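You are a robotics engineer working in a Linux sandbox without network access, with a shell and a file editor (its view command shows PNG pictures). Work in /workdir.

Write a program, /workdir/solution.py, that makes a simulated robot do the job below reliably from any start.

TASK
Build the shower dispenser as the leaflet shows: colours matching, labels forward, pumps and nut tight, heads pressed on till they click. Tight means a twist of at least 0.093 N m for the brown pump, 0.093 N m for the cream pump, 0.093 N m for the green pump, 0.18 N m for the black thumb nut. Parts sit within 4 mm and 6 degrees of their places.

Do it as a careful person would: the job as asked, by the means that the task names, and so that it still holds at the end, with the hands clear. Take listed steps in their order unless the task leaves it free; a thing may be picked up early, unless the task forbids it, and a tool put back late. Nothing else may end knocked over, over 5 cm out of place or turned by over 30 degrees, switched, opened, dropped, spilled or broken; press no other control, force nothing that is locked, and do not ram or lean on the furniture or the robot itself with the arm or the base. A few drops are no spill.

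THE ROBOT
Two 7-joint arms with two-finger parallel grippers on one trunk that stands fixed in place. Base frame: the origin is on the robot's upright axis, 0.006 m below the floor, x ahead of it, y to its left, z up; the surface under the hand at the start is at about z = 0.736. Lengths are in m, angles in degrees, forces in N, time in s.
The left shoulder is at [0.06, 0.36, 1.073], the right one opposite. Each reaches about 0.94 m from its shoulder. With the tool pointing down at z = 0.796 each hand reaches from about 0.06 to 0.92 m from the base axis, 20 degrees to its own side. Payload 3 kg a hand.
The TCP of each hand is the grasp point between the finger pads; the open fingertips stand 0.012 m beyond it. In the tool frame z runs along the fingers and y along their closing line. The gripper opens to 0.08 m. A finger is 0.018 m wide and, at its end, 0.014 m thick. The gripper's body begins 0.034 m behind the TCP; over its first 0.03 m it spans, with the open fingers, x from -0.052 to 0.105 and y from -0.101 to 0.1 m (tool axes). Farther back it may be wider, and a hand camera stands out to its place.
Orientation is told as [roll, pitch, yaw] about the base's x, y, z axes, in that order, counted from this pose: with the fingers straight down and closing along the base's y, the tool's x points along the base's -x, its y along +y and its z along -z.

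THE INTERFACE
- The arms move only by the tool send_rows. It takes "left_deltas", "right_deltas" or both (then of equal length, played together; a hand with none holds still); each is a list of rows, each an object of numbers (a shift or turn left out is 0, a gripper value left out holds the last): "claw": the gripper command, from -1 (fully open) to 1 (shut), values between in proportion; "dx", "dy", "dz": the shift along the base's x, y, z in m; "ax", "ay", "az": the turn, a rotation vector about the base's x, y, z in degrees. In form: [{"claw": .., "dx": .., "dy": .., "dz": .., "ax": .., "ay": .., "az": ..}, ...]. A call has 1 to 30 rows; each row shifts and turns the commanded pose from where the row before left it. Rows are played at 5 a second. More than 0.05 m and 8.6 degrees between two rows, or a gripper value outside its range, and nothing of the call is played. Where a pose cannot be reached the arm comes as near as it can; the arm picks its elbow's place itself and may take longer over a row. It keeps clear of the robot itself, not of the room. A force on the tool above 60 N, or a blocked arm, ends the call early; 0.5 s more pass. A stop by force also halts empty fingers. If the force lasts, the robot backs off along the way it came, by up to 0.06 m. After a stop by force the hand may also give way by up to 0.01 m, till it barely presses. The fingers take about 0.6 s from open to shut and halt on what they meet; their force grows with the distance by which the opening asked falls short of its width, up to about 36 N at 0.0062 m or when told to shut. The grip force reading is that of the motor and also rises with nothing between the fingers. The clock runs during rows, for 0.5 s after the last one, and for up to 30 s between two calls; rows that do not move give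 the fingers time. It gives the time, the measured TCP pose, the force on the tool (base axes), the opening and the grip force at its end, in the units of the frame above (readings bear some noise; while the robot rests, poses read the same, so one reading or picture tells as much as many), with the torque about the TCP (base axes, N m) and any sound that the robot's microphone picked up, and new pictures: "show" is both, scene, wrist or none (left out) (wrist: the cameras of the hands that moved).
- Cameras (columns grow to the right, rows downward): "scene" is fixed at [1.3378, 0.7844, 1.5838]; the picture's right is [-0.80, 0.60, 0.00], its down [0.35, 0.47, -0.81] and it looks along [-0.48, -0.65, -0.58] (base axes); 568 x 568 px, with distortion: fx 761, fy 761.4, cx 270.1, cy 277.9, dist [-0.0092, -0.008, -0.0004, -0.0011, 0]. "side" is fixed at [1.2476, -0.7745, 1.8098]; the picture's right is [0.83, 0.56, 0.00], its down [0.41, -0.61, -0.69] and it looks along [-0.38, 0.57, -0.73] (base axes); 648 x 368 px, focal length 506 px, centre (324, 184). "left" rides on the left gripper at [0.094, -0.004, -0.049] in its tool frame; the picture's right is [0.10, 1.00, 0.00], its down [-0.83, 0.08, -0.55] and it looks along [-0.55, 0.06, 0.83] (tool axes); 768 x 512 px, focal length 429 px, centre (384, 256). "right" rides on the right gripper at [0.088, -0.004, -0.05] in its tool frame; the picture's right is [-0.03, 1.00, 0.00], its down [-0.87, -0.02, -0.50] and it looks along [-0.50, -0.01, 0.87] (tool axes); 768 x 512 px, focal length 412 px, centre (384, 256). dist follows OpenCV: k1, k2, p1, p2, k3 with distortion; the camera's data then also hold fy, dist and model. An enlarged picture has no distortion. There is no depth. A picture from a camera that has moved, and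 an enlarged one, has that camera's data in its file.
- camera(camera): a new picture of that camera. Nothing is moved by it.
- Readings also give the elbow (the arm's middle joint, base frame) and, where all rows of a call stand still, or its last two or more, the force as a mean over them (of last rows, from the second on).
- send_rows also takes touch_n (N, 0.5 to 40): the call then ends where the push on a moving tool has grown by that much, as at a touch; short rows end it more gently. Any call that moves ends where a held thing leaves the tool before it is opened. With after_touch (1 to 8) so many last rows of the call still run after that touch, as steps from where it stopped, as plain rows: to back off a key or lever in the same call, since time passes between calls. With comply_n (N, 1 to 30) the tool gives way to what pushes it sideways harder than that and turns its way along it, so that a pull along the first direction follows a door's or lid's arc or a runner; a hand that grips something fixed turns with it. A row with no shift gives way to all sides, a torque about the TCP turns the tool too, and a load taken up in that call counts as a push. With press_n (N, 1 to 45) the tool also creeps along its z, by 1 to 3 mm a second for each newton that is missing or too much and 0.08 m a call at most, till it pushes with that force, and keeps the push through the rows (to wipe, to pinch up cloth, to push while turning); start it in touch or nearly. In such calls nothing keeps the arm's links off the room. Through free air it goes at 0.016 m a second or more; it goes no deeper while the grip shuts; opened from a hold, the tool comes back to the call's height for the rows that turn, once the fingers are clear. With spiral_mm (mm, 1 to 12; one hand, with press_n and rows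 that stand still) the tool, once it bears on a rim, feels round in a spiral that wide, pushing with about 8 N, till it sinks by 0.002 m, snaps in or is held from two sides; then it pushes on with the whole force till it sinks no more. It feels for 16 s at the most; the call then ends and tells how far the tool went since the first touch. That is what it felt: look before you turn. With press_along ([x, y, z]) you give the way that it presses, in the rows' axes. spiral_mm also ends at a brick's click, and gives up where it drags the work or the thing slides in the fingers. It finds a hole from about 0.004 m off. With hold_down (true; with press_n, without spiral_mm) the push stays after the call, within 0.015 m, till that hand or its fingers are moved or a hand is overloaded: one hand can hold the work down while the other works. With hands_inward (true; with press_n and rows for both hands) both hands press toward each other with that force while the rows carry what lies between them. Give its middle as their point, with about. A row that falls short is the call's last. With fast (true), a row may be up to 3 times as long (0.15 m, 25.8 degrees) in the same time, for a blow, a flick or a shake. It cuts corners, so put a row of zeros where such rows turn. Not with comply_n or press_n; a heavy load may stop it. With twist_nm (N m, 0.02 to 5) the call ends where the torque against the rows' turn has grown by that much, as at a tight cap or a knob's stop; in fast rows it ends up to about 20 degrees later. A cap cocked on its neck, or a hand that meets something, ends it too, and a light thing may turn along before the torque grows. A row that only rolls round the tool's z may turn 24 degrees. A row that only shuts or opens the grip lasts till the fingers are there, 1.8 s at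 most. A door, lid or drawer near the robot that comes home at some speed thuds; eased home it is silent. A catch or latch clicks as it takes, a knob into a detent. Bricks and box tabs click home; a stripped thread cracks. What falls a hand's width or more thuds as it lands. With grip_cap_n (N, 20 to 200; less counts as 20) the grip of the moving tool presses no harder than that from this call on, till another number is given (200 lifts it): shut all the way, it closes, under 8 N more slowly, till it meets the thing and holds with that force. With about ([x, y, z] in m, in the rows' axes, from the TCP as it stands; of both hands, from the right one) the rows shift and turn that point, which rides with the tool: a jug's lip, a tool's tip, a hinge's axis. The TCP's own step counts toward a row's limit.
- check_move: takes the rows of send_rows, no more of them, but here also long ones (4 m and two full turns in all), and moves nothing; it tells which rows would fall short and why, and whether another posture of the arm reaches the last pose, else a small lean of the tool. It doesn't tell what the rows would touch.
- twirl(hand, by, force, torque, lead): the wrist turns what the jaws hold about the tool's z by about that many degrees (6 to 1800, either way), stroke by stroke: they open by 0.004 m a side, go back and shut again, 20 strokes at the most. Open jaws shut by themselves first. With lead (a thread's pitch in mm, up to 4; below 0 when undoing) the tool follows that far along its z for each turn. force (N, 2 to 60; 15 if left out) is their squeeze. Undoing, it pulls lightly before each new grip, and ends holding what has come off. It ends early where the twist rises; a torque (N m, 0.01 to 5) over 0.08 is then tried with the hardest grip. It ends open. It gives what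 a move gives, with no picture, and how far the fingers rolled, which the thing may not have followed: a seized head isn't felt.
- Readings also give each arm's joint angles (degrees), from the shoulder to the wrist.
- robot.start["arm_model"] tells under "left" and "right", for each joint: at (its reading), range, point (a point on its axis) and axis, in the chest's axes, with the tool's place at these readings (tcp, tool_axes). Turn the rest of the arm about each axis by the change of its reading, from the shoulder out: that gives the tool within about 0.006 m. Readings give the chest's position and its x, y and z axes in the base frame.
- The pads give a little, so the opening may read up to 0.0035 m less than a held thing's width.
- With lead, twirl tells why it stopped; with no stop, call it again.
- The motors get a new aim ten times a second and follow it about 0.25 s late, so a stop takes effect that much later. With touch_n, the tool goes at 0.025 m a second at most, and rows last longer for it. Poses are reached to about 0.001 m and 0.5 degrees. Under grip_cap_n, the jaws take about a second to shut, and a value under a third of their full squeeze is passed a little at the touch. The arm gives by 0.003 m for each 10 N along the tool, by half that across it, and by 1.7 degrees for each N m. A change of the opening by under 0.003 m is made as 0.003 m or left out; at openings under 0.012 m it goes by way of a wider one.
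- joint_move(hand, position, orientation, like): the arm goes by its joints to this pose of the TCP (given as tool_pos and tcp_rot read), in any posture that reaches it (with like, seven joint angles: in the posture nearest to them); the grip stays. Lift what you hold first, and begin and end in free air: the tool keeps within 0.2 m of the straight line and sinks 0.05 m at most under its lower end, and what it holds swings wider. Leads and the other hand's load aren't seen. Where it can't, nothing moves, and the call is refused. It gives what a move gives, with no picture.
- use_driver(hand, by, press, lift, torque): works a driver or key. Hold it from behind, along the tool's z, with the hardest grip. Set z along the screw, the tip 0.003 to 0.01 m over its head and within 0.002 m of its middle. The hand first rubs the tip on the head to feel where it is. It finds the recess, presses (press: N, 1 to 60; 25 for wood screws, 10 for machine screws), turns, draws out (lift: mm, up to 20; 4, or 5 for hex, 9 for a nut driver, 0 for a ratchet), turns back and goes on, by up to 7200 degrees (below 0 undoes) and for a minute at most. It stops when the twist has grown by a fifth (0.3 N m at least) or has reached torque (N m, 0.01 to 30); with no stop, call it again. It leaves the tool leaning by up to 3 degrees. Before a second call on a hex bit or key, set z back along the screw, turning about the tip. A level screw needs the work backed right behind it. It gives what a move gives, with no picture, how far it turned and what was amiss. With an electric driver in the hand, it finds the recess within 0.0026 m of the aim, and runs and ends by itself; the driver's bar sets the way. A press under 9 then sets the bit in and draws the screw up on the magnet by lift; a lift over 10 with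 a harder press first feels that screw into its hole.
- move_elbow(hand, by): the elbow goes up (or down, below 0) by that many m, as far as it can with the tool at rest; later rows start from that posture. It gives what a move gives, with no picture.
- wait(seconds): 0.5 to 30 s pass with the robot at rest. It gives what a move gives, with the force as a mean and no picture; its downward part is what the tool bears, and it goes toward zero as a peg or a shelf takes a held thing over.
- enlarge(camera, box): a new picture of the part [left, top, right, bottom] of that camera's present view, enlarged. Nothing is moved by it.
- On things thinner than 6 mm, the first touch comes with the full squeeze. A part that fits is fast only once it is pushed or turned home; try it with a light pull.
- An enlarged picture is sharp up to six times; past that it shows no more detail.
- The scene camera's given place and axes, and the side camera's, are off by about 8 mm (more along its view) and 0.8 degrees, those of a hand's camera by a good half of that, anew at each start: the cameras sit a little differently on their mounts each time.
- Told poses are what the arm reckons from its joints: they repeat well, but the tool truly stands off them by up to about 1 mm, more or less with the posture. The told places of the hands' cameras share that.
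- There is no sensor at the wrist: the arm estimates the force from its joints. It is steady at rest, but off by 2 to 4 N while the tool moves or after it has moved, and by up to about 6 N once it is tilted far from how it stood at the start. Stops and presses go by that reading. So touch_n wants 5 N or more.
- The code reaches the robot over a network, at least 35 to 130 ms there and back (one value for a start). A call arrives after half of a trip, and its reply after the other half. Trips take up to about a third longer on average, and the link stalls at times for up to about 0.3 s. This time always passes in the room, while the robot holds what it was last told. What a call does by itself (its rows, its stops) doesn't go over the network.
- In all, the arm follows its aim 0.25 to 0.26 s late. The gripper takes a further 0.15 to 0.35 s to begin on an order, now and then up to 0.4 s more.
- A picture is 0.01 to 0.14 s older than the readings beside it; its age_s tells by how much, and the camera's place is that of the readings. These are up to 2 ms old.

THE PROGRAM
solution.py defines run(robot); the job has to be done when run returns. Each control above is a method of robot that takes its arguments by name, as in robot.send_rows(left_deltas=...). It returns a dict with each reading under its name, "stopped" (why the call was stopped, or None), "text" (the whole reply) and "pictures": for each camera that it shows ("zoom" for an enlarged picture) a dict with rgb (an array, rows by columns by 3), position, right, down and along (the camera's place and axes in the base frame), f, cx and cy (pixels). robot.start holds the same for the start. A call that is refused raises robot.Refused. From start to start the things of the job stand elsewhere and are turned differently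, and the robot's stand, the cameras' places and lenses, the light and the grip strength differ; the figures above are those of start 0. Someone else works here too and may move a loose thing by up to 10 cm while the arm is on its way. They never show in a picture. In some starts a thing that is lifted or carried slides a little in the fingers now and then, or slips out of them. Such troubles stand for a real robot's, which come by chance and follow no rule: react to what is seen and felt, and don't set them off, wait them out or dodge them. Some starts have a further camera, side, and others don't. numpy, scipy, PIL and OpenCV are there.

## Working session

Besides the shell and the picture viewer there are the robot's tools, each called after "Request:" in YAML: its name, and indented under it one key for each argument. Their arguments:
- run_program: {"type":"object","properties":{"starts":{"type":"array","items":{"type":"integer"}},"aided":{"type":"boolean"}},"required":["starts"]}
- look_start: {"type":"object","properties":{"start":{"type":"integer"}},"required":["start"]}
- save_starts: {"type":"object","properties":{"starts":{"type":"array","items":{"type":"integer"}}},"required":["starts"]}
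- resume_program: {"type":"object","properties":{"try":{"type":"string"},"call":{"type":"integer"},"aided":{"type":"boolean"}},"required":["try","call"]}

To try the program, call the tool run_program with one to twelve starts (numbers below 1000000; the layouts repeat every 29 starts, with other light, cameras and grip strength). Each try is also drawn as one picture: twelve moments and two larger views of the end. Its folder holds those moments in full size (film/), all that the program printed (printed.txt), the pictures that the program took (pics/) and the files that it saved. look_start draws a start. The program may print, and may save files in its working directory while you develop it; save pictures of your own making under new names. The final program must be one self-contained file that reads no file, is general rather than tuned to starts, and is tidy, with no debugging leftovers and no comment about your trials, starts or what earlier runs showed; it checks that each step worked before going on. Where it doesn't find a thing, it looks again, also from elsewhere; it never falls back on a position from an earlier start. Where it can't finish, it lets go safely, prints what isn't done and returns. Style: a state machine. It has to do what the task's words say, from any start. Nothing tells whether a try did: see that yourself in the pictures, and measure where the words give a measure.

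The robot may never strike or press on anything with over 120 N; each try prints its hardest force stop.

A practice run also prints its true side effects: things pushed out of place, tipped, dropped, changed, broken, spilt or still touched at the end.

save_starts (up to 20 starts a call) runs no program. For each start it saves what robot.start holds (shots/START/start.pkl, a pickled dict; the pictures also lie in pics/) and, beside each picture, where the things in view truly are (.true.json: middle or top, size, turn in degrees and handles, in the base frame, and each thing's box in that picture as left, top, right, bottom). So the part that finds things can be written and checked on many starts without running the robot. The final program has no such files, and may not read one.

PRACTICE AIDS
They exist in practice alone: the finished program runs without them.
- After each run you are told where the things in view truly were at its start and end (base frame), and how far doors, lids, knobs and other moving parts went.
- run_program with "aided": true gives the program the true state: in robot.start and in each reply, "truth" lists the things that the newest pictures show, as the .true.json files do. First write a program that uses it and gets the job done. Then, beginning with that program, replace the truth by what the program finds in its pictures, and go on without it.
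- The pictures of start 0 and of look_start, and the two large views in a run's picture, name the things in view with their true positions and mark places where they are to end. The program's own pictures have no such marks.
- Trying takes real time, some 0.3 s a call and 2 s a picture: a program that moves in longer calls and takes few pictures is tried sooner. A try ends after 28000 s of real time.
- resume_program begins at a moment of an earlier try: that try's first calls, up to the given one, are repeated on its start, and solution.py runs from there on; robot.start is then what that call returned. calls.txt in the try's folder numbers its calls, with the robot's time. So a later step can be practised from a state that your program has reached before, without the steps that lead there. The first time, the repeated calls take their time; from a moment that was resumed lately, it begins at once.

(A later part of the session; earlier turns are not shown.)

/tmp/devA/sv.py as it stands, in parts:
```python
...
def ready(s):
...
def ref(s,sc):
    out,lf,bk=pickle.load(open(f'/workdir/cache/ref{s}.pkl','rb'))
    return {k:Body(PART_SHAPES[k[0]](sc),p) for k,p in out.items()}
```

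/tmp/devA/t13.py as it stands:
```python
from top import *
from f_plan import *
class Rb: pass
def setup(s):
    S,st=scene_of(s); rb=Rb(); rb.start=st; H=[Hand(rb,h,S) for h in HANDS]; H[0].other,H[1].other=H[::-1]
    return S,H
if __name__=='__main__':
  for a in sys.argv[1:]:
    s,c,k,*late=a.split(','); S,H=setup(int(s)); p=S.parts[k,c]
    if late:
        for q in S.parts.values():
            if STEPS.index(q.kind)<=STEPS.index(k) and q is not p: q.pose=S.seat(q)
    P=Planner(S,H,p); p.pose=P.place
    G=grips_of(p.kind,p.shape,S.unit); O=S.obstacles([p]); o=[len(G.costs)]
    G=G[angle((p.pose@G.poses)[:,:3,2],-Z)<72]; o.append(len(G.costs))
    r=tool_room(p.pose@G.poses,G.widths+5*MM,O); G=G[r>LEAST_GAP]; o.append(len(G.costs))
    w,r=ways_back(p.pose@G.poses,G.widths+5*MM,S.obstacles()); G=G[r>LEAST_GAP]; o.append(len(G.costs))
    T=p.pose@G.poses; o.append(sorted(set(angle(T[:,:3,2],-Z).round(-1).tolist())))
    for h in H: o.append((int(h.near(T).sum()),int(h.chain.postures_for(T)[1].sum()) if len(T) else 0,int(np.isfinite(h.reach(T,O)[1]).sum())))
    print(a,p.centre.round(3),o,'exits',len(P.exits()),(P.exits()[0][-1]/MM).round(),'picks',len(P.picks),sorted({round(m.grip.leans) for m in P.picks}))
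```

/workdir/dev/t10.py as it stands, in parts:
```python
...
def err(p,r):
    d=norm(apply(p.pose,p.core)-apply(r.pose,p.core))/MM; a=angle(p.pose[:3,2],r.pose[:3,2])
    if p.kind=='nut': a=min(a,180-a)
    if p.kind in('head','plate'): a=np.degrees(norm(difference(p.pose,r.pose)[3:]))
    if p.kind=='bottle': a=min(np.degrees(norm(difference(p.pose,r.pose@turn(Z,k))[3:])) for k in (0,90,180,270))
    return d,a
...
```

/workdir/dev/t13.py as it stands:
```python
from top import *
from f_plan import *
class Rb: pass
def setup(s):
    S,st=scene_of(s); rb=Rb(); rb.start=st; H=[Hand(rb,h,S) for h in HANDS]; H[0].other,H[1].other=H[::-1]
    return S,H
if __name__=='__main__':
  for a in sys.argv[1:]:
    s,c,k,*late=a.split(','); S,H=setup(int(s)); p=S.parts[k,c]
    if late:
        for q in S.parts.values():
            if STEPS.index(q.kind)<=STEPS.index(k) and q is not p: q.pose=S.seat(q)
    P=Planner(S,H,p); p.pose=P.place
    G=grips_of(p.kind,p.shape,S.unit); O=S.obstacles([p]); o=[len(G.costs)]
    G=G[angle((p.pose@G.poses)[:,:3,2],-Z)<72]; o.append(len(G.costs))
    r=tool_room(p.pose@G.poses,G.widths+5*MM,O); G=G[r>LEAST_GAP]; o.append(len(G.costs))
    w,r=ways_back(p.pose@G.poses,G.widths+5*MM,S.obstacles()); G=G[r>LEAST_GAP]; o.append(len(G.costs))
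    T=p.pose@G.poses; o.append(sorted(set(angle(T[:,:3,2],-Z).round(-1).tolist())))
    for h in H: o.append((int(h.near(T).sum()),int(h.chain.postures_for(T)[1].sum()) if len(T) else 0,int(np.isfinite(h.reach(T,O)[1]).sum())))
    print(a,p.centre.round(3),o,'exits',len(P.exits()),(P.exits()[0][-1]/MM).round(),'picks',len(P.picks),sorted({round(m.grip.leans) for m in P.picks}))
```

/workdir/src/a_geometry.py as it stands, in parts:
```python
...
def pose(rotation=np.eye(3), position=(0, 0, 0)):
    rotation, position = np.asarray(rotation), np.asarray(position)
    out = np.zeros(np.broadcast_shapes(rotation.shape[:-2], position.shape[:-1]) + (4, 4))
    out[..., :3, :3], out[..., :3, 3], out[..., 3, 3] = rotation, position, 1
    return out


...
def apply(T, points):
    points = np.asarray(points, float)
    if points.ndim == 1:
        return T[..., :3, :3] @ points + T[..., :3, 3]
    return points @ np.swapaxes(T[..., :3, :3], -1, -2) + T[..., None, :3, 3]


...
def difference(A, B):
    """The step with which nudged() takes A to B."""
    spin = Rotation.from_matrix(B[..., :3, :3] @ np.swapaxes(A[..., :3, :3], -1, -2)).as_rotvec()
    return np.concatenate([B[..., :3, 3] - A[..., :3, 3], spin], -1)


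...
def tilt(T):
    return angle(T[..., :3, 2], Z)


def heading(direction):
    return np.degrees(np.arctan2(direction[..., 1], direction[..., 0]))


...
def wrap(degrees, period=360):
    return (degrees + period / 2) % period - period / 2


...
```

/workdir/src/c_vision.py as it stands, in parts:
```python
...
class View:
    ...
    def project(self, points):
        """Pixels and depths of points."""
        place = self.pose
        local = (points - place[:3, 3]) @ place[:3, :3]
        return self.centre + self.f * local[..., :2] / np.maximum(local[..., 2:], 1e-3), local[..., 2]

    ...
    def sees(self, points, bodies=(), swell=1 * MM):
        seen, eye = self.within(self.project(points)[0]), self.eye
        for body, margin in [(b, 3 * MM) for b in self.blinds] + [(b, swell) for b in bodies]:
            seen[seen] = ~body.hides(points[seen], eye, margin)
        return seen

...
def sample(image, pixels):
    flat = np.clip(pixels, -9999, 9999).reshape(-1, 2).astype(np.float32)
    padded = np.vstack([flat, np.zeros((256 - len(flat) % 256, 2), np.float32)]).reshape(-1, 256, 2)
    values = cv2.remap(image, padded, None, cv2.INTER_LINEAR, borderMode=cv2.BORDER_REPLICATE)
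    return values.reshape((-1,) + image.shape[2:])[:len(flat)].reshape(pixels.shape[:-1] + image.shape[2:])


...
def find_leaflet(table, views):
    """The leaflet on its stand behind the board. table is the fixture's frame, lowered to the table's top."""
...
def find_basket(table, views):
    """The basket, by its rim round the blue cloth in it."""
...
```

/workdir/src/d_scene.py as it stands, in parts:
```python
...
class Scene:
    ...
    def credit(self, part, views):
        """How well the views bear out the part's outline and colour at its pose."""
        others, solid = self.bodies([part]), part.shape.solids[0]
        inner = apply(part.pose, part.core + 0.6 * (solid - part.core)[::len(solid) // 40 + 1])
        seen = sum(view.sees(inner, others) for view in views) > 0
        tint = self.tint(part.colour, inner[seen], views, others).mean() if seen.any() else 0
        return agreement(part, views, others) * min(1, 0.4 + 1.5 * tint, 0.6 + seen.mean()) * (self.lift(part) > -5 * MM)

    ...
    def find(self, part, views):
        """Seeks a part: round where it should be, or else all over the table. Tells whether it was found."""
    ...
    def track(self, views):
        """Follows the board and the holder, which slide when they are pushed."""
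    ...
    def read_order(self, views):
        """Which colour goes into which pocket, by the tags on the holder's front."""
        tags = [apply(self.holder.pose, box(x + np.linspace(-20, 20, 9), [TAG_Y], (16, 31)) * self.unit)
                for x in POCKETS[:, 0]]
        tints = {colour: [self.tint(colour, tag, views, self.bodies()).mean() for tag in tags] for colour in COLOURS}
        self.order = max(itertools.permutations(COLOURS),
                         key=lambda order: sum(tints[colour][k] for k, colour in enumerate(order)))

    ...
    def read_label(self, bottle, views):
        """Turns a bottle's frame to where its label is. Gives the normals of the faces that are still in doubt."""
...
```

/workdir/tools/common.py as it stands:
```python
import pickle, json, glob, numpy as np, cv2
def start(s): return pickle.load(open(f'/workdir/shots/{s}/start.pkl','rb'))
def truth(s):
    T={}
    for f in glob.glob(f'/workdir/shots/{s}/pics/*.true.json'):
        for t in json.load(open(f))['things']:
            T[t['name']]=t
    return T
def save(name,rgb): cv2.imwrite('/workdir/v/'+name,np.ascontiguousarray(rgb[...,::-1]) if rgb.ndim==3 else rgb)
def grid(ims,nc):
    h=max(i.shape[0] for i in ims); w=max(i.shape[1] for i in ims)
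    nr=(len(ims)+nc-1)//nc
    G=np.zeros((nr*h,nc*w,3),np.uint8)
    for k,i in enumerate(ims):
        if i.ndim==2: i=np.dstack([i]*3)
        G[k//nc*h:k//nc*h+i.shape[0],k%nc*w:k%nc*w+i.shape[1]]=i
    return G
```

```bash
cd /workdir; cat dev/sv.py dev/t10.py dev/top.py tools/par.sh; ls cache | head -8; ls runs | tail; ls dev tools
```

```text
import sys,pickle,time,os; sys.path[:0]=['/workdir/src','/workdir/tools']
from common import *
from d_scene import *
def load(s):
    B,log,T,st=pickle.load(open(sorted(glob.glob(f'/workdir/runs/*_start{s}/survey.pkl'))[-1],'rb'))
    mounts={h:Mount() for h in HANDS}
    views=[View(p,mounts[h],tool,0.08) for h,p,tool,q in log]
    for v,l in zip(views,log): v.hand=l[0]
    return B,views,T,st,mounts
def draw(view,bodies,others=None,img=None,col=(255,0,255),k=1):
    img=cv2.resize(view.rgb,None,fx=k,fy=k,interpolation=cv2.INTER_CUBIC) if img is None else img
    for b in bodies:
        t=Trace(b,view,bodies if others is None else others,3000)
        px=view.project(apply(b.pose,b.shape.points[t.index]))[0]
        for p in np.round((px+0.5)*k-0.5).astype(int): img[p[1],p[0]]=col
    return img
def ready(s):
    B,views,T,st,mounts=load(s)
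    P,sc,ms,sl=pickle.load(open(f'/workdir/cache/fix{s}.pkl','rb'))
    for h in ms: mounts[h].pose=ms[h]
    for v,k in zip(views,sl): v.slack=k
    F=Body(fixture_shape(sc),P)
    S=Scene(); S.furnish(F,sc)
    for v in views: S.balance(v)
    return S,views,T,st
def ref(s,sc):
    out,lf,bk=pickle.load(open(f'/workdir/cache/ref{s}.pkl','rb'))
    return {k:Body(PART_SHAPES[k[0]](sc),p) for k,p in out.items()}
from sv import *
def err(p,r):
    d=norm(apply(p.pose,p.core)-apply(r.pose,p.core))/MM; a=angle(p.pose[:3,2],r.pose[:3,2])
    if p.kind=='nut': a=min(a,180-a)
    if p.kind in('head','plate'): a=np.degrees(norm(difference(p.pose,r.pose)[3:]))
    if p.kind=='bottle': a=min(np.degrees(norm(difference(p.pose,r.pose@turn(Z,k))[3:])) for k in (0,90,180,270))
    return d,a
if __name__=='__main__':
  for s in map(int,sys.argv[1:]):
    S,views,T,st=ready(s); R=ref(s,S.unit/MM); t0=time.time()
    R={(k[0],k[1] or {'plate':'steel','nut':'black'}[k[0]]):b for k,b in R.items()}
    S.furniture+=[b for b in (find_leaflet(S.table,views),find_basket(S.table,views)) if b]
    o=[]
    for k,p in S.parts.items():
        if not S.find(p,views): o.append(f'[{p.name} NONE]'); continue
        d,a=err(p,R[k]); o.append('%d'%(100*S.credit(p,views))+(f'[{p.name} {d:.1f} {a:.0f}]' if d>1.5 or a>7 else ''))
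    print(s,'%.0fs'%(time.time()-t0),*o,flush=True)
from sv import *
COL={'brown':(40,70,130),'cream':(200,230,240),'green':(60,160,60),None:(150,150,150),'steel':(150,150,150),'black':(0,0,0)}
def scene_of(s):
    """offline scene with reference poses; furniture cached"""
    P,sc,ms,sl=pickle.load(open(f'/workdir/cache/fix{s}.pkl','rb'))
    S=Scene(); S.furnish(Body(None,P),sc); f=f'/workdir/cache/furn{s}.pkl'
    if not os.path.exists(f):
        S2,views,T,st=ready(s); lf,bk=find_leaflet(S2.table,views),find_basket(S2.table,views)
        for p in st['pictures'].values(): p['rgb']=np.zeros_like(p['rgb'])
        pickle.dump(([(b.shape.solids,b.pose) for b in (lf,bk) if b],st),open(f,'wb'))
    fs,st=pickle.load(open(f,'rb'))
    S.furniture+=[Body(Shape([c/MM for c in so],spacing=8,grain=5),p) for so,p in fs]
    for k,p in pickle.load(open(f'/workdir/cache/ref{s}.pkl','rb'))[0].items(): S.parts[k[0],k[1] or {'plate':'steel','nut':'black'}[k[0]]].pose=p
    return S,st
def top(S,label,k=0.62):
    W,H=int(960*k),int(560*k); img=np.full((H,W,3),(150,190,215),np.uint8); B=inverse(S.fixture.pose)
    def px(p): q=apply(B,p)/MM; return np.stack([(q[...,0]+520)*k,(290-q[...,1])*k],-1).round().astype(np.int32)
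    def dr(b,c,fill=True,sol=None):
        for so in sol or b.shape.solids:
            hull=cv2.convexHull(px(apply(b.pose,so)))
            if fill: cv2.fillConvexPoly(img,hull,c)
            cv2.polylines(img,[hull],True,(0,0,0) if fill else c,1)
    dr(S.fixture,(110,120,100),sol=S.fixture.shape.solids[:1])
    for b in S.furniture[1:]: dr(b,(220,220,220))
    for p in S.parts.values():
        if p.pose is None: continue
        dr(p,COL[p.colour]); t=tilt(p.pose)
        if t>3 and not(p.kind=='pump' and t>75): cv2.putText(img,'%d'%t,tuple((px(p.centre)+[8,-8]).tolist()),0,0.4,(0,0,255),1)
    dr(S.fixture,(0,140,255),False,S.fixture.shape.solids[1:])
    for y,c in ((0.36,(255,0,0)),(-0.36,(0,0,255))): cv2.circle(img,tuple(px(np.array([0.06,y,0.75])).tolist()),int(800*k),c,1)
    cv2.putText(img,str(label),(5,20),0,0.7,(0,0,0),2); img[-1]=0; img[:,-1]=0
    return img
if __name__=='__main__':
    cv2.imwrite('/workdir/v/a.png',grid([top(scene_of(s)[0],s) for s in map(int,sys.argv[1:])],3))
#!/bin/bash
# par.sh script args...: split args over two processes
export OPENBLAS_NUM_THREADS=1; f=$1; shift; a=("$@"); n=$(( (${#a[@]}+1)/2 ))
python $f "${a[@]:0:$n}" > /tmp/o1 2>&1 & python $f "${a[@]:$n}" > /tmp/o2 2>&1; wait; cat /tmp/o1 /tmp/o2
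fix0.pkl
fix1.pkl
fix10.pkl
fix11.pkl
fix12.pkl
fix13.pkl
fix14.pkl
fix15.pkl
014_start28
015_start28
016_start28
017_start28
018_start28
019_start28
020_start28
021_start28
022_start28
023_start28
dev:
__pycache__
dims.py
exp.py
harness.py
kin0.py
sv.py
t1.py
t10.py
t11.py
t12.py
t13.py
t14.py
t15.py
t16.py
t17.py
t2.py
t3.py
t4.py
t5.py
t6.py
t7.py
t8.py
t9.py
top.py

tools:
common.py
par.sh
sheet.py
tab.py
```

```bash
cd /workdir; cat dev/exp.py; cat solution.py; cat dev/t12.py
```

```text
import sys; sys.path[:0]=['/workdir/src','/workdir/dev']
from g_job import *
from harness import *
TN={'bottle':'dispenser bottle','pump':'pump','head':'pump head'}
def tname(p): return {'plate':'lock plate','nut':'black thumb nut'}.get(p.kind) or f'{p.colour} {TN[p.kind]}'
def ov(job,tag,view): overlay(globals(),f'{job.robot.n:03d}_{tag}',view,job.scene.bodies())
def terr(job,p,tag=''):
    t=job.robot.truth[tname(p)]; S=job.scene
    print(tag,p.name,'err',((p.middle-t['centre'])/MM).round(1),'yaw',round(wrap(heading(p.pose[:3,0])-t['yaw']),1),'tilt',tilt(p.pose).round(1),t.get('tilt'),'true origin',((apply(inverse(S.fixture.pose),t['centre'])-p.shape.middle)/S.unit).round(1))
def plan(job,p):
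    S=job.scene
    if p.kind in('pump','nut') and 20<tilt(p.pose)<160: p.pose=frame(p.pose[:3,2],Z,p.pose[:3,3])
    P=Planner(S,job.hands,p,job.grips[p.kind])
    why,m=next(((w,m) for w,m in P.options(shift(Z*PERCH[p.kind]*S.unit)@S.seat(p)) if m),(None,None))
    print('PLAN',p.name,why,m and (m.hand.name,m.grip.leans,m.grip.widths,round(m.cost,1))); m.purpose=why
    return m
def pick(job,p,m):
    S,h=job.scene,m.hand
    h.travel(m.pick_posture,shift(m.way_in[-1])@p.pose@m.grip.poses); h.jaws(m.opening)
    v=h.picture(apply(p.pose,p.shape.corners)); terr(job,p,'before')
    fit(p,[v],(4,2,1),S.bodies([p]),freedom=(0.003,0.003,1e-4,0.003,0.003,0.1)); terr(job,p,'hover %.2f'%S.credit(p,[v])); ov(job,'hover',v)
    h.slide(p.pose@m.grip.poses,0.01,touch_n=10); h.jaws(0)
    h.load,h.hold=p,inverse(h.pose)@p.pose; t=h.pose
    for w in m.way_out: h.slide(shift(w)@t)
    inhand(job,h)
def inhand(job,h,extra=()):
    p=h.load; S=job.scene
    v=h.picture(np.vstack([apply(p.pose,p.shape.corners),*extra])); h0=h.hold
    g=fit(p,[v],(5,3,2,1,0.6),S.bodies([p]),freedom=(0.002,0.001,0.002,0.02,0.1,0.05),axes=h.pose[:3,:3],stretch=[[1,1,1]]); h.hold=inverse(h.pose)@p.pose
    terr(job,p,'inhand g %.3f %.2f %s'%(g[0],S.credit(p,[v]),(difference(h0,h.hold)*([1e3]*3+[57.3]*3)).round(1))); ov(job,'hand',v)
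    return v
def carry(job,p,m):
    h=m.hand; h.travel(m.place_posture,shift(m.way_down[-1])@m.goal@inverse(h.hold))
def release(job,m):
    h=m.hand; h.load=None; h.jaws(m.grip.widths+8*MM); h.slide(shift(m.way_back[-1])@h.pose)
def check(job,h,p):
    S=job.scene; v=h.picture(apply(p.pose,p.shape.corners)); fit(p,[v],(3,2,1),S.bodies([p]),freedom=(0.002,0.002,0.0005,0.01,0.01,0.1)); terr(job,p,'after %.2f'%S.credit(p,[v])); ov(job,'after',v)
def refurnish(job):
    S=job.scene; old=S.parts; extra=S.furniture[1:]; S.parts={}
    S.furnish(S.fixture,S.unit/MM); S.furniture+=extra
    for k,p in S.parts.items(): p.pose=old[k].pose
    for h in job.hands: h.load=None
def tholder(job):
    t=job.robot.truth['dispenser holder']; print('   holder',t['centre'],t['yaw'])
def tw(job,h,**k):
    r=job.robot.twirl(hand=h.name,**k); h.note(r); return r

def relook(job,p):
    S=job.scene; old=p.centre; vs=[]
    d,a,b=bearings(range(0,360,30),[15,30,45]); c=0*a
    for k in range(2):
        h=job.eyes.go_to_see(old+0.008*Z,d,c,subject=p); vs.append(h.picture()); c=c+3*np.exp(-(angle(d,vs[-1].eye-old)/40)**2)
    S.find(p,vs,old,0.1); terr(job,p,'relook')
def afar(job,pts,tag='afar'):
    vs=job.eyes.from_afar(pts)
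    for k,w in enumerate(vs): ov(job,f'{tag}{k}',w)
    return vs
def probe(job,h,tool,offs,up,down=4):
    R=job.scene.holder.pose[:3,:3]
    for o in offs:
        d=R@np.r_[o,0]*MM
        h.slide(shift(Z*(tool[2,3]+up*MM-h.pose[2,3]))@h.pose); h.slide(shift(d+Z*up*MM)@tool); h.slide(shift(d-Z*down*MM)@tool,0.001,touch_n=5)
        print('PROBE',o,((h.pose[:3,3]-tool[:3,3])@R/MM).round(1))
def two_sides(job,h,body,pts,others):
    s=1 if h.posture[6]<0 else -1; T=h.pose; vs=[h.picture(pts)]
    q=h.posture.copy(); q[6]+=s*np.pi/2; sg=np.sign(difference(T,h.chain.forward(q)[0])[3:]@T[:3,2])
    h.slide(T@turn(Z,90*sg)); vs.append(h.picture(pts)); h.slide(T); P=body.pose
    for use in ([vs[0]],[vs[1]],vs):
        body.pose=P; fit(body,use,(4,3,2,1,0.5),others,(0.003,0.003,0.0003,1e-6,1e-6,1e-6)); print('two sides',(difference(P,body.pose)[:3]/MM).round(2),round(agreement(body,use,others,0.5*MM),2))
    for k,v in enumerate(vs): overlay(globals(),f'{job.robot.n:03d}_side{k}',v,[body]+others)
import sys; sys.path[:0]=['/workdir/src','/workdir/dev']
from exp import *
def run(robot):
    quiet(); job=restore(robot,'/workdir/runs/022_start28/ck_458.pkl'); S=job.scene; R=S.holder.pose[:3,:3]
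    p=S.parts['nut','black']; m=job.move; h=m.hand; h.slide(shift(0.02*Z)@h.pose); h.picture(); tholder(job)
    stud=Body(stud_shape(S.unit/MM),shift((job.robot.truth['dispenser holder']['centre']-np.array([0.6695,-0.029,0]))*[1,1,0])@S.holder.pose)
    two_sides(job,h,stud,np.vstack([apply(p.pose,p.shape.corners),apply(stud.pose,stud.shape.corners)]),[p,S.parts['plate','steel']])
    m.goal=shift(difference(S.holder.pose,stud.pose)[:3])@m.goal; S.holder.pose=stud.pose
    tool=shift(-Z*PERCH['nut']*S.unit)@m.goal@inverse(h.hold)
    h.swing_to(h.posture,shift(Z*15*MM)@tool); h.slide(tool,0.0015,touch_n=6); print('perch',(h.pose[2,3]-tool[2,3])/S.unit)
    if h.pose[2,3]-tool[2,3]>0.011: return
    for t in (0.22,0.22,0.3,0.4,0.5,0.7):
        r=tw(job,h,by=1800,force=20,torque=t,lead=1); h.picture(); terr(job,p,'twirl'); tholder(job); print((difference(tool,h.pose)*([1e3]*3+[57.3]*3)).round(1),tilt(h.pose),job.robot.truth['black thumb nut']['yaw'],np.degrees(h.posture[6]))
    h.load=None; h.slide(shift(0.05*Z)@h.pose); p.pose=S.seat(p)
    p=S.parts['head','cream']; p.pose=S.seat(p); q=S.parts['pump','brown']
    tools=shift(0.045*Z)@S.seat(p)@turn(Z,[90,270])@pose(TOOL_DOWN); c=h.choose(tools,np.zeros(2),0.003); h.travel(*c[1:]); h.jaws(0.04)
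    h.slide(shift(-0.03*Z)@c[2]); h.jaws(0); h.load=p; h.hold=inverse(h.pose)@p.pose; inhand(job,h,[apply(q.pose,q.shape.solids[2])]); T=h.pose
    for n in range(14):
        h.rows([np.r_[0,0,-1.5*MM,0,0,0]]); t=h.text; print('PRESS',(difference(T,h.pose)*([1e3]*3+[57.3]*3)).round(1),h.force)
        if h.force[2]>44: break
    inhand(job,h,[apply(q.pose,q.shape.solids[2])]); h.rows([np.r_[0,0,h.force[2]*0.3*MM,0,0,0]])
    h.load=None; h.jaws(0.04); h.slide(shift(0.04*Z)@h.pose); check(job,h,p)
# offline planning over the layouts
from t13 import *
def rest(S,p,m):
    if m.purpose=='drag': return shift(m.way_out[-1])@p.pose
    g=m.goal.copy()
    if m.purpose=='rack': g[2,3]=S.at(RACK_HOLES[0])[2]; return g
    if tilt(g)<30: g=about(apply(g,p.core),swing(g[:3,2],Z))@g
    g[2,3]-=apply(g,p.shape.corners)[:,2].min()-S.fixture.pose[2,3]; return g
if __name__=='__main__':
  for s in map(int,sys.argv[1:]):
    S,H=setup(s); t0=time.time(); o=[]
    for p in S.parts.values(): p.faced=True; p.n=0
    early=[p for p in S.loose() if boxed_in(S,H,p)]; last=None
    while S.loose():
        t1=time.time(); kind=min((p.kind for p in S.loose()),key=STEPS.index)
        ps=early or [p for p in S.loose() if p.kind==kind]; due=not early
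        P=Planner(S,H,last) if last in ps else min((Planner(S,H,p) for p in ps),key=lambda P:P.pick_cost); p=P.part
        if not P.picks and (b:=hindrance(S,H,p)): p=b; P=Planner(S,H,b); due=False
        m=P.best(due); p.n+=1; txt=('' if due else '!')+p.colour[0]+p.kind[:2]+':'; last=p
        if not m or p.n>5: txt+='FAIL(%d,%d)'%(len(P.exits()),len(P.picks)); m=None
        else: txt+='%s%s%d/%.1f'%(m.hand.name[0].upper(),{'seat':'','rack':'k','spot':'r','drag':'DRAG'}[m.purpose],round(m.grip.leans),m.cost)
        if not m or m.purpose=='seat': p.pose=S.seat(p) if m else None; p.done=True
        else: p.pose=rest(S,p,m)
        if p in early and (p.done or not boxed_in(S,H,p)): early.remove(p)
        if not(p.done and m and m.cost<3): o.append(txt+('(%ds)'%(time.time()-t1) if time.time()-t1>10 else ''))
    print(s,'%.0fs'%(time.time()-t0),*o,flush=True)
```

```bash
cd /workdir/dev; cat > t18.py <<'E'
from t10 import *
for s in map(int,sys.argv[1:]):
    S,views,T,st=ready(s); R=ref(s,S.unit/MM); t0=time.time()
    R={(k[0],k[1] or {'plate':'steel','nut':'black'}[k[0]]):b for k,b in R.items()}
    S.furniture+=[b for b in (find_leaflet(S.table,views),find_basket(S.table,views)) if b]
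    o=[]
    for k,p in S.parts.items():
        if not S.find(p,views): o.append(f'[{p.name} NONE]'); continue
        d,a=err(p,R[k]); o.append('%d'%(100*S.credit(p,views))+(f'[{p.name} {d:.1f} {a:.0f}]' if d>1.5 or a>7 else ''))
    S.read_order(views)
    for c in COLOURS:
        b=S.parts['bottle',c]; n=S.read_label(b,views); t=[x for x in (T.values() if isinstance(T,dict) else T) if x['name']==c+' dispenser bottle'][0]
        o.append('%s:%s/%d/%.0f'%(c[0],'F' if b.faced else '?',len(n),wrap(heading(b.pose[:3,0])-t['yaw']))+('(lying)' if tilt(b.pose)>10 else ''))
    h0=S.holder.pose; S.track(views); 
    print(s,'%.0fs'%(time.time()-t0),''.join(c[0] for c in S.order),len(S.furniture),*o,(difference(h0,S.holder.pose)*([1e3]*3+[57.3]*3)).round(1)[[0,1,5]],flush=True)
E
OPENBLAS_NUM_THREADS=1 python t18.py 0 4 15
```

```text
0 27s bcg 4 73 77 87 66 79 75 75 87 74 80 43 b:F/0/-0 c:F/0/0(lying) g:F/0/-1 [ 0. -0.  0.]
4 30s bcg 4 77 78 84 70 79 74 69 79 78 70 60[green head 0.1 112] b:F/0/-72(lying) c:?/2/-0 g:?/2/-90 [-0.  0. -0.]
15 28s bcg 4 74 78 86 70 75 72 78 77 71 72 50 b:F/0/-86(lying) c:?/2/-1(lying) g:F/0/0 [-0. -0.  0.]
```

```bash
cd /workdir/runs; cut -c1-420 023_start28/log.txt | head -60; grep -h "twirl" 01[5-9]_start28/log.txt 01[5-9]_start28/printed.txt 02[0-2]_start28/log.txt 2>/dev/null | cut -c1-420 | head -20
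```

```text
   #460 l send_ [0.0, 0.0, 20.0]  z 0.8943 F [0.7, -0.1, 0.3] Tz -0.09 w 21.6 g 33.8  | 
   holder [0.666, -0.029, 0.8] 92.0
   #463 l send_   z 0.8940 F [1.6, -0.9, 1.0] Tz -0.18 w 21.6 g 34.1  | 
   #465 l send_ [0.7, 0.7, 0.3]  z 0.8944 F [1.4, 0.1, 0.1] Tz 0.01 w 21.6 g 34.2  | 
two sides [-1.46 -0.06 -0.02] 0.4
two sides [0.19 0.29 0.09] 0.51
two sides [-0.36  0.89  0.19] 0.49
   #467 l send_ [0.2, 0.0, -14.8] {touch_n: 6} z 0.8685 F [1.3, -0.1, 0.2] Tz -0.07 w 21.6 g 33.9 STOP row 9: touch | 
perch 7.236167802605503
   #468 l twirl  {by: 1800, force: 20, torque: 0.22, lead: 1} z 0.8662 F [0.4, 0.9, -1.1] Tz -0.05 w 34.9 g 0.0  | fingers rolled: 1010.0 strokes: 7
twirl black nut err [0.1 0.6 1. ] yaw 13.0 tilt 3.3 0 true origin [ -0.6  38.8 110.4]
   holder [0.665, -0.028, 0.8] 91.0
[  -1.3    0.8    4.8   -2.2   -3.2 -110.6] 178.25361154910672 178.0 -195.7
   #470 l twirl  {by: 1800, force: 20, torque: 0.22, lead: 1} z 0.8643 F [0.7, 1.1, 0.1] Tz -0.02 w 34.9 g 0.1  | fingers rolled: 900.0 strokes: 6
twirl black nut err [-0.3  0.2  1.1] yaw -167.4 tilt 2.7 0 true origin [ -0.6  38.8 108.3]
   holder [0.664, -0.028, 0.8] 91.0
[  -1.9    0.3    2.9   -0.5   -3.1 -111. ] 179.6394453793699 -2.0 -193.6
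   #472 l twirl  {by: 1800, force: 20, torque: 0.3, lead: 1} z 0.8623 F [1.6, 0.7, -2.0] Tz -0.02 w 34.9 g 0.1 STOP the twist at the wrist rose to the torque asked for | fingers rolled: 371.0 strokes: 5
twirl black nut err [ 0.4 -0.6  0.1] yaw 10.5 tilt 2.3 0 true origin [ -0.6  39.8 107.3]
   holder [0.663, -0.028, 0.8] 91.0
[-2.1 -0.4  0.9  2.3 -0.6 29.9] 179.5527871310586 -39.0 -64.2
   #474 l twirl  {by: 1800, force: 20, torque: 0.4, lead: 1} z 0.8628 F [0.2, 0.2, -0.2] Tz -0.12 w 35.2 g 0.1 STOP the twist at the wrist rose to the torque asked for | fingers rolled: 190.0 strokes: 4
twirl black nut err [ 0.8 -0.3  0.6] yaw 53.2 tilt 3.0 0 true origin [ -0.6  39.8 107.3]
   holder [0.663, -0.028, 0.8] 91.0
[-1.8 -0.2  1.4  3.2 -0.3 71.6] 179.40000000000006 -40.0 -25.6
   #476 l twirl  {by: 1800, force: 20, torque: 0.5, lead: 1} z 0.8639 F [0.8, -0.4, -0.2] Tz -0.11 w 35.3 g 0.1 STOP the twist at the wrist rose to the torque asked for | fingers rolled: 321.0 strokes: 4
twirl black nut err [-0.3  0.4  1.7] yaw -84.7 tilt 2.0 0 true origin [ -0.6  39.8 107.3]
   holder [0.663, -0.028, 0.8] 91.0
[ -2.8   0.4   2.5   0.8  -1.9 -71.3] 179.46148446205999 -45.0 -156.5
   #478 l twirl  {by: 1800, force: 20, torque: 0.7, lead: 1} z 0.8661 F [-0.1, -1.5, -1.2] Tz -0.02 w 35.9 g 0.0  | fingers rolled: 940.0 strokes: 6
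twirl black nut err [-0.1 -0.6  3.9] yaw -121.5 tilt 2.5 0 true origin [  0.4  40.8 107.3]
   holder [0.662, -0.028, 0.8] 90.0
[  -3.7    0.4    4.7    0.1   -2.9 -111.1] 179.7000000000007 -48.0 -193.1
   #480 l send_ [0.0, 0.0, 50.0]  z 0.9168 F [1.1, 0.5, 0.3] Tz 0.02 w 35.9 g 0.1  | 
   #484 l send_  {w: 40.0} z 0.9047 F [0.3, -0.3, 1.6] Tz -0.01 w 39.9 g 0.0  | 
   #485 l send_ [-0.4, -0.7, -30.4]  z 0.8739 F [1.6, -0.7, 0.1] Tz 0.0 w 39.9 g 0.1  | 
   #486 l send_  {w: 0.0} z 0.8736 F [1.3, -0.7, 0.3] Tz -0.03 w 23.2 g 34.0  | 
inhand g 0.998 0.65 [-1.   0.2 -1.7  0.1 -5.8  1.8] cream head err [4.3 0.6 1.7] yaw 1.8 tilt 5.8 12 true origin [-64.3  -5.1 118.7]
   #488 l send_ [0.0, 0.0, -1.5]  z 0.8735 F [1.1, -0.5, 2.2] Tz -0.03 w 23.2 g 34.0  | 
PRESS [ 0.  -0.2 -0.1  0.  -0.1 -0. ] [ 1.1 -0.5  2.2]
   #489 l send_ [0.0, 0.0, -1.5]  z 0.8735 F [0.6, -0.1, 5.7] Tz -0.03 w 23.2 g 33.9  | 
PRESS [ 0.4 -0.4 -0.1 -0.1 -0.1 -0. ] [ 0.6 -0.1  5.7]
   #490 l send_ [0.0, 0.0, -1.5]  z 0.8738 F [0.2, 0.3, 7.4] Tz -0.05 w 23.2 g 33.8  | 
PRESS [ 0.7 -0.5  0.2 -0.1 -0.1 -0. ] [0.2 0.3 7.4]
   #491 l send_ [0.0, 0.0, -1.5]  z 0.8738 F [-0.2, 0.5, 10.8] Tz -0.05 w 23.2 g 33.5  | 
PRESS [ 1.1 -0.5  0.2 -0.2 -0.2 -0. ] [-0.2  0.5 10.8]
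   #492 l send_ [0.0, 0.0, -1.5]  z 0.8737 F [0.4, 0.3, 11.9] Tz -0.03 w 23.2 g 33.8  | 
PRESS [ 0.7 -0.5  0.1 -0.2 -0.3 -0. ] [ 0.4  0.3 11.9]
   #493 l send_ [0.0, 0.0, -1.5]  z 0.8737 F [-0.1, 0.0, 13.7] Tz -0.03 w 23.2 g 34.2  | 
PRESS [ 1.  -0.5  0.1 -0.2 -0.3 -0. ] [-0.1  0.  13.7]
   #494 l send_ [0.0, 0.0, -1.5]  z 0.8737 F [-0.1, 1.1, 16.8] Tz -0.03 w 23.2 g 33.6  | 
PRESS [ 1.5 -0.6  0.1 -0.3 -0.3 -0. ] [-0.1  1.1 16.8]
   #495 l send_ [0.0, 0.0, -1.5]  z 0.8736 F [-1.3, 2.2, 19.8] Tz -0.03 w 23.2 g 34.0  | 
PRESS [ 1.6 -0.8  0.  -0.3 -0.4 -0. ] [-1.3  2.2 19.8]
   #496 l send_ [0.0, 0.0, -1.5]  z 0.8737 F [-1.3, 2.4, 21.1] Tz -0.04 w 23.2 g 34.4  | 
PRESS [ 2.  -0.8  0.1 -0.3 -0.4 -0. ] [-1.3  2.4 21.1]
   #497 l send_ [0.0, 0.0, -1.5]  z 0.8738 F [-1.8, 1.7, 24.0] Tz -0.03 w 23.2 g 34.1  | 
PRESS [ 2.3 -0.8  0.2 -0.4 -0.5 -0. ] [-1.8  1.7 24. ]
   #498 l send_ [0.0, 0.0, -1.5]  z 0.8738 F [-2.0, 2.0, 25.2] Tz -0.04 w 23.2 g 33.4  | 
PRESS [ 2.4 -0.8  0.2 -0.5 -0.6 -0. ] [-2.   2.  25.2]
   #294 l twirl  {by: 720, force: 20, torque: 0.26, lead: 1.5} z 0.8753 F [-0.7, 1.3, -0.5] Tz 0.03 w 0.0 g 0.0 STOP the grip shut on nothing | fingers rolled: 370.0 strokes: 3
twirl black nut err [-12.5   1.1  15.9] yaw -177.8 tilt 2.0 4 true origin [ -0.2  18.4 107.3]
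   #286 l twirl  {by: 540, force: 20, torque: 0.26, lead: 1.5} z 0.8715 F [0.7, 0.8, -0.4] Tz -0.04 w 35.6 g 0.0  | fingers rolled: 540.0 strokes: 5
twirl black nut err [ 0.9 -2.4  7.3] yaw -97.5 tilt 0.8 4 true origin [  2.3  33.6 108.3]
   #288 l twirl  {by: 540, force: 20, torque: 0.26, lead: 1.5} z 0.8719 F [1.5, 0.7, 1.0] Tz -0.11 w 34.7 g 0.2  | fingers rolled: 540.0 strokes: 5
twirl black nut err [1.1 1.8 7.7] yaw 82.8 tilt 0.9 4 true origin [ -1.8  33.7 108.3]
   #290 l twirl  {by: 540, force: 20, torque: 0.26, lead: 1.5} z 0.8712 F [-0.6, 0.8, 1.3] Tz -0.09 w 34.7 g 0.0  | fingers rolled: 540.0 strokes: 5
twirl black nut err [ 0.6 -3.5  7. ] yaw -97.7 tilt 1.1 4 true origin [  3.3  33.6 108.3]
   #292 l twirl  {by: 540, force: 20, torque: 0.26, lead: 1.5} z 0.8717 F [-1.4, 0.6, -2.8] Tz -0.02 w 34.7 g 0.1  | fingers rolled: 540.0 strokes: 5
twirl black nut err [1.3 2.8 7.5] yaw 82.2 tilt 1.8 4 true origin [ -2.8  34.8 108.3]
   #294 l twirl  {by: 540, force: 20, torque: 0.26, lead: 1.5} z 0.8719 F [1.2, 1.1, 1.4] Tz 0.03 w 34.7 g 0.1  | fingers rolled: 540.0 strokes: 5
twirl black nut err [ 1.  -3.8  7.7] yaw -98.5 tilt 1.3 4 true origin [  4.3  34.6 108.3]
   #296 l twirl  {by: 540, force: 20, torque: 0.26, lead: 1.5} z 0.8721 F [1.3, 0.2, 0.9] Tz -0.06 w 34.5 g 0.1  | fingers rolled: 540.0 strokes: 5
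twirl black nut err [1.2 0.9 7.9] yaw 82.5 tilt 1.6 4 true origin [ -0.8  34.7 108.3]
   #298 l twirl  {by: 540, force: 20, torque: 0.26, lead: 1.5} z 0.8716 F [1.5, 1.1, -1.2] Tz -0.08 w 34.7 g 0.1  | fingers rolled: 540.0 strokes: 5
twirl black nut err [ 1.  -2.2  7.4] yaw -97.9 tilt 1.6 4 true origin [  1.3  34.6 108.3]
   #300 l twirl  {by: 540, force: 20, torque: 0.26, lead: 1.5} z 0.8721 F [0.5, 0.5, 0.7] Tz -0.02 w 34.7 g 0.1  | fingers rolled: 540.0 strokes: 5
twirl black nut err [1.8 2.7 7.9] yaw 82.9 tilt 1.6 4 true origin [ -2.8  34.8 108.3]
   #302 l twirl  {by: 540, force: 20, torque: 0.26, lead: 1.5} z 0.8716 F [-0.5, -0.3, 1.0] Tz -0.07 w 34.7 g 0.1  | fingers rolled: 540.0 strokes: 5
twirl black nut err [ 0.8 -3.8  7.4] yaw -97.9 tilt 1.6 4 true origin [  4.3  33.5 108.3]
```

```bash
cd /workdir/runs; grep -h "twirl" 01[3-9]_start28/*.txt 02[0-2]_start28/*.txt 2>/dev/null | grep -v "nut\|lead: 1" | cut -c1-330 | head -40; tail -12 023_start28/log.txt | cut -c1-200; ls 023_start28
```

```text
158 282.5 s twirl
163 312.7 s twirl
168 340.0 s twirl
   #158 l twirl  {by: 360, force: 20, torque: 0.13, lead: 3} z 0.8517 F [1.1, -1.0, 0.4] Tz -0.03 w 44.8 g 0.0  | fingers rolled: 360.0 strokes: 4
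twirl brown pump err [-0.2  2.7  8.6] yaw -76.8 tilt 0.3 0 true origin [-63.1 -11.3  91.7]
   #163 l twirl  {by: 360, force: 20, torque: 0.13, lead: 3} z 0.8495 F [0.2, 0.2, -0.1] Tz -0.11 w 44.7 g 0.2  | fingers rolled: 360.0 strokes: 4
twirl brown pump err [0.2 1.9 9.4] yaw -78.2 tilt 0.6 0 true origin [-62.  -11.4  88.7]
   #168 l twirl  {by: 360, force: 20, torque: 0.13, lead: 3} z 0.8493 F [0.4, 0.5, -1.1] Tz -0.04 w 44.5 g 0.0 STOP the twist at the wrist rose to the torque asked for | fingers rolled: 192.0 strokes: 4
twirl brown pump err [-1.1  2.4 10.3] yaw 153.8 tilt 0.9 0 true origin [-62.  -11.4  87.7]
158 281.9 s twirl
163 309.5 s twirl
168 322.9 s twirl
158 282.5 s twirl
163 312.7 s twirl
168 340.0 s twirl
158 282.5 s twirl
163 312.7 s twirl
168 340.0 s twirl
158 282.5 s twirl
163 312.7 s twirl
168 340.0 s twirl
158 282.5 s twirl
163 312.7 s twirl
168 340.0 s twirl
294 541.0 s twirl
158 282.5 s twirl
163 312.7 s twirl
168 340.0 s twirl
286 556.7 s twirl
288 596.5 s twirl
290 636.0 s twirl
292 675.5 s twirl
294 714.6 s twirl
296 754.2 s twirl
298 794.3 s twirl
300 833.9 s twirl
302 873.1 s twirl
304 912.6 s twirl
158 282.5 s twirl
163 312.7 s twirl
PRESS [ 2.4 -0.8  0.2 -0.5 -0.6 -0. ] [-2.   2.  25.2]
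   #499 l send_ [0.0, 0.0, -1.5]  z 0.8737 F [-1.7, 3.0, 26.6] Tz -0.04 w 23.1 g 33.5  | 
PRESS [ 2.3 -0.9  0.1 -0.5 -0.6 -0. ] [-1.7  3.  26.6]
   #500 l send_ [0.0, 0.0, -1.5]  z 0.8735 F [-3.7, 3.6, 29.7] Tz -0.05 w 23.1 g 33.8  | 
PRESS [ 2.6 -1.  -0.1 -0.5 -0.6 -0. ] [-3.7  3.6 29.7]
   #501 l send_ [0.0, 0.0, -1.5]  z 0.8734 F [-3.5, 4.4, 31.4] Tz -0.05 w 23.1 g 33.6  | 
PRESS [ 2.7 -1.  -0.2 -0.5 -0.7 -0. ] [-3.5  4.4 31.4]
inhand g 0.995 0.62 [-0.3 -0.2 -0.4 -0.2 -0.1  0.8] cream head err [4.8 0.6 2. ] yaw 1.0 tilt 5.3 11 true origin [-65.4  -7.1 118.7]
   #503 l send_ [0.0, 0.0, 9.4]  z 0.8733 F [-0.1, 1.6, 18.0] Tz -0.05 w 23.1 g 34.1  | 
   #504 l send_  {w: 40.0} z 0.8734 F [1.6, -0.7, 0.5] Tz -0.02 w 40.1 g 0.0  | 
   #505 l send_ [0.0, 0.0, 40.0]  z 0.9022 F [1.9, -1.8, -1.3] Tz -0.1 w 40.1 g 0.0  | 
after 0.75 cream head err [1.  0.7 2.5] yaw 0.6 tilt 5.7 13 true origin [-65.3  -6.1 118.7]
calls.txt
film
film.png
log.txt
ov
pics
printed.txt
solution.py
```

```bash
cd /workdir/runs; grep -oh "the commanded.\{0,140\}" */printed.txt */log.txt 2>/dev/null | sed 's/[0-9.-]\+/N/g' | sort | uniq -c | sort -rn | head; grep -oh "held thing.\{0,140\}" */printed.txt */log.txt | head -3; cat /tmp/o1 /tmp/o2 | cut -c1-260 | grep -i "fail\|drag"; wc -l /tmp/o1 /tmp/o2
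```

```text
      2 the commanded pose now lies on the rows line, as far along as the tool got
      1 the commanded pose now lies on the rows line, as far along as the tool got | right joints allow a turn about the tools z of: [N, N] stopped in ro
      1 the commanded pose now lies on the rows line, as far along as the tool got | left joints allow a turn about the tools z of: [N, N] stopped in row
      1 the commanded pose is now the measured one | right joints allow a turn about the tools z of: [N, N] stopped in row N (right hand): the held thin
      1 the commanded pose is now the measured one
held thing left the tool; the commanded pose is now the measured one | right joints allow a turn about the tools z of: [180.0, -210.0] stopped in row 
held thing left the tool; the commanded pose is now the measured one
3 67s !bpu:RDRAG90/2.7 !ghe:RDRAG19/1.5 !ghe:Rr20/1.6 cpu:R100/3.9 bpu:Rr90/2.7 bpu:R90/3.3 gpu:Rk50/4.3
4 89s !che:Lr20/2.4 !spl:RDRAG19/1.5(13s) bbo:Rr100/4.0 bbo:Lr70/3.9 gpu:L70/4.0 bpu:Lr80/1.6 cpu:Lk70/4.6 ghe:Lr140/1.4 ghe:Lr120/2.3 ghe:Lr80/4.6
5 65s !bpu:Lk70/2.1 !cpu:Lr90/2.2 !che:FAIL(12,0) cbo:Lr90/3.9 ghe:Rr0/0.9 bhe:Rr20/1.2
6 63s !che:Rr0/1.8 !bnu:FAIL(12,0) gpu:R40/4.4 cpu:Rr100/1.7 bpu:Rr90/3.5 bhe:Lr5/7.3
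7 82s !ghe:Rr10/2.8 !spl:RDRAG21/1.6(11s) bpu:R80/3.7 cpu:Rr90/2.5 cpu:Rk70/1.9 gpu:Lr100/4.5 gpu:Lk100/2.5 bnu:Lr10/3.2 bhe:Lr10/3.1 che:Lr20/3.7
1 108s !ghe:Rr10/1.2(10s) !spl:RDRAG34/2.4(14s) bpu:Lr100/2.7 gpu:Lk90/5.8 cpu:Lk90/5.9 spl:Rr15/3.0 bnu:Lr10/2.3 che:Lr10/2.5
28 75s !cpu:Lk70/4.3 !spl:RDRAG27/0.8 bpu:Rk90/6.6 gpu:Lk90/5.6 spl:Rr25/3.8 che:Lr10/2.3 ghe:Lr10/2.6 bhe:Lr10/4.1
  10 /tmp/o1
  12 /tmp/o2
  22 total
```

```bash
cd /workdir/dev; cat > t19.py <<'E'
from sv import *
out=[]
for s in (0,3):
    S,views,T,st=ready(s); lf=find_leaflet(S.table,views); sc=np.ptp(lf.shape.corners[:,0])/0.391
    u,v=np.meshgrid(np.linspace(-195,195,700),np.linspace(1,0,500))
    P=apply(lf.pose,(np.stack([u,-87+134*v,2+248*v],-1)*MM*sc).reshape(-1,3))
    best=max(views,key=lambda w:w.sees(P[::50],S.furniture).mean())
    out.append(sample(best.rgb,best.project(P)[0]).reshape(500,700,3))
cv2.imwrite('/workdir/v/a.png',np.hstack(out)[...,::-1])
E
OPENBLAS_NUM_THREADS=1 python t19.py
```

```text
(no output)
```

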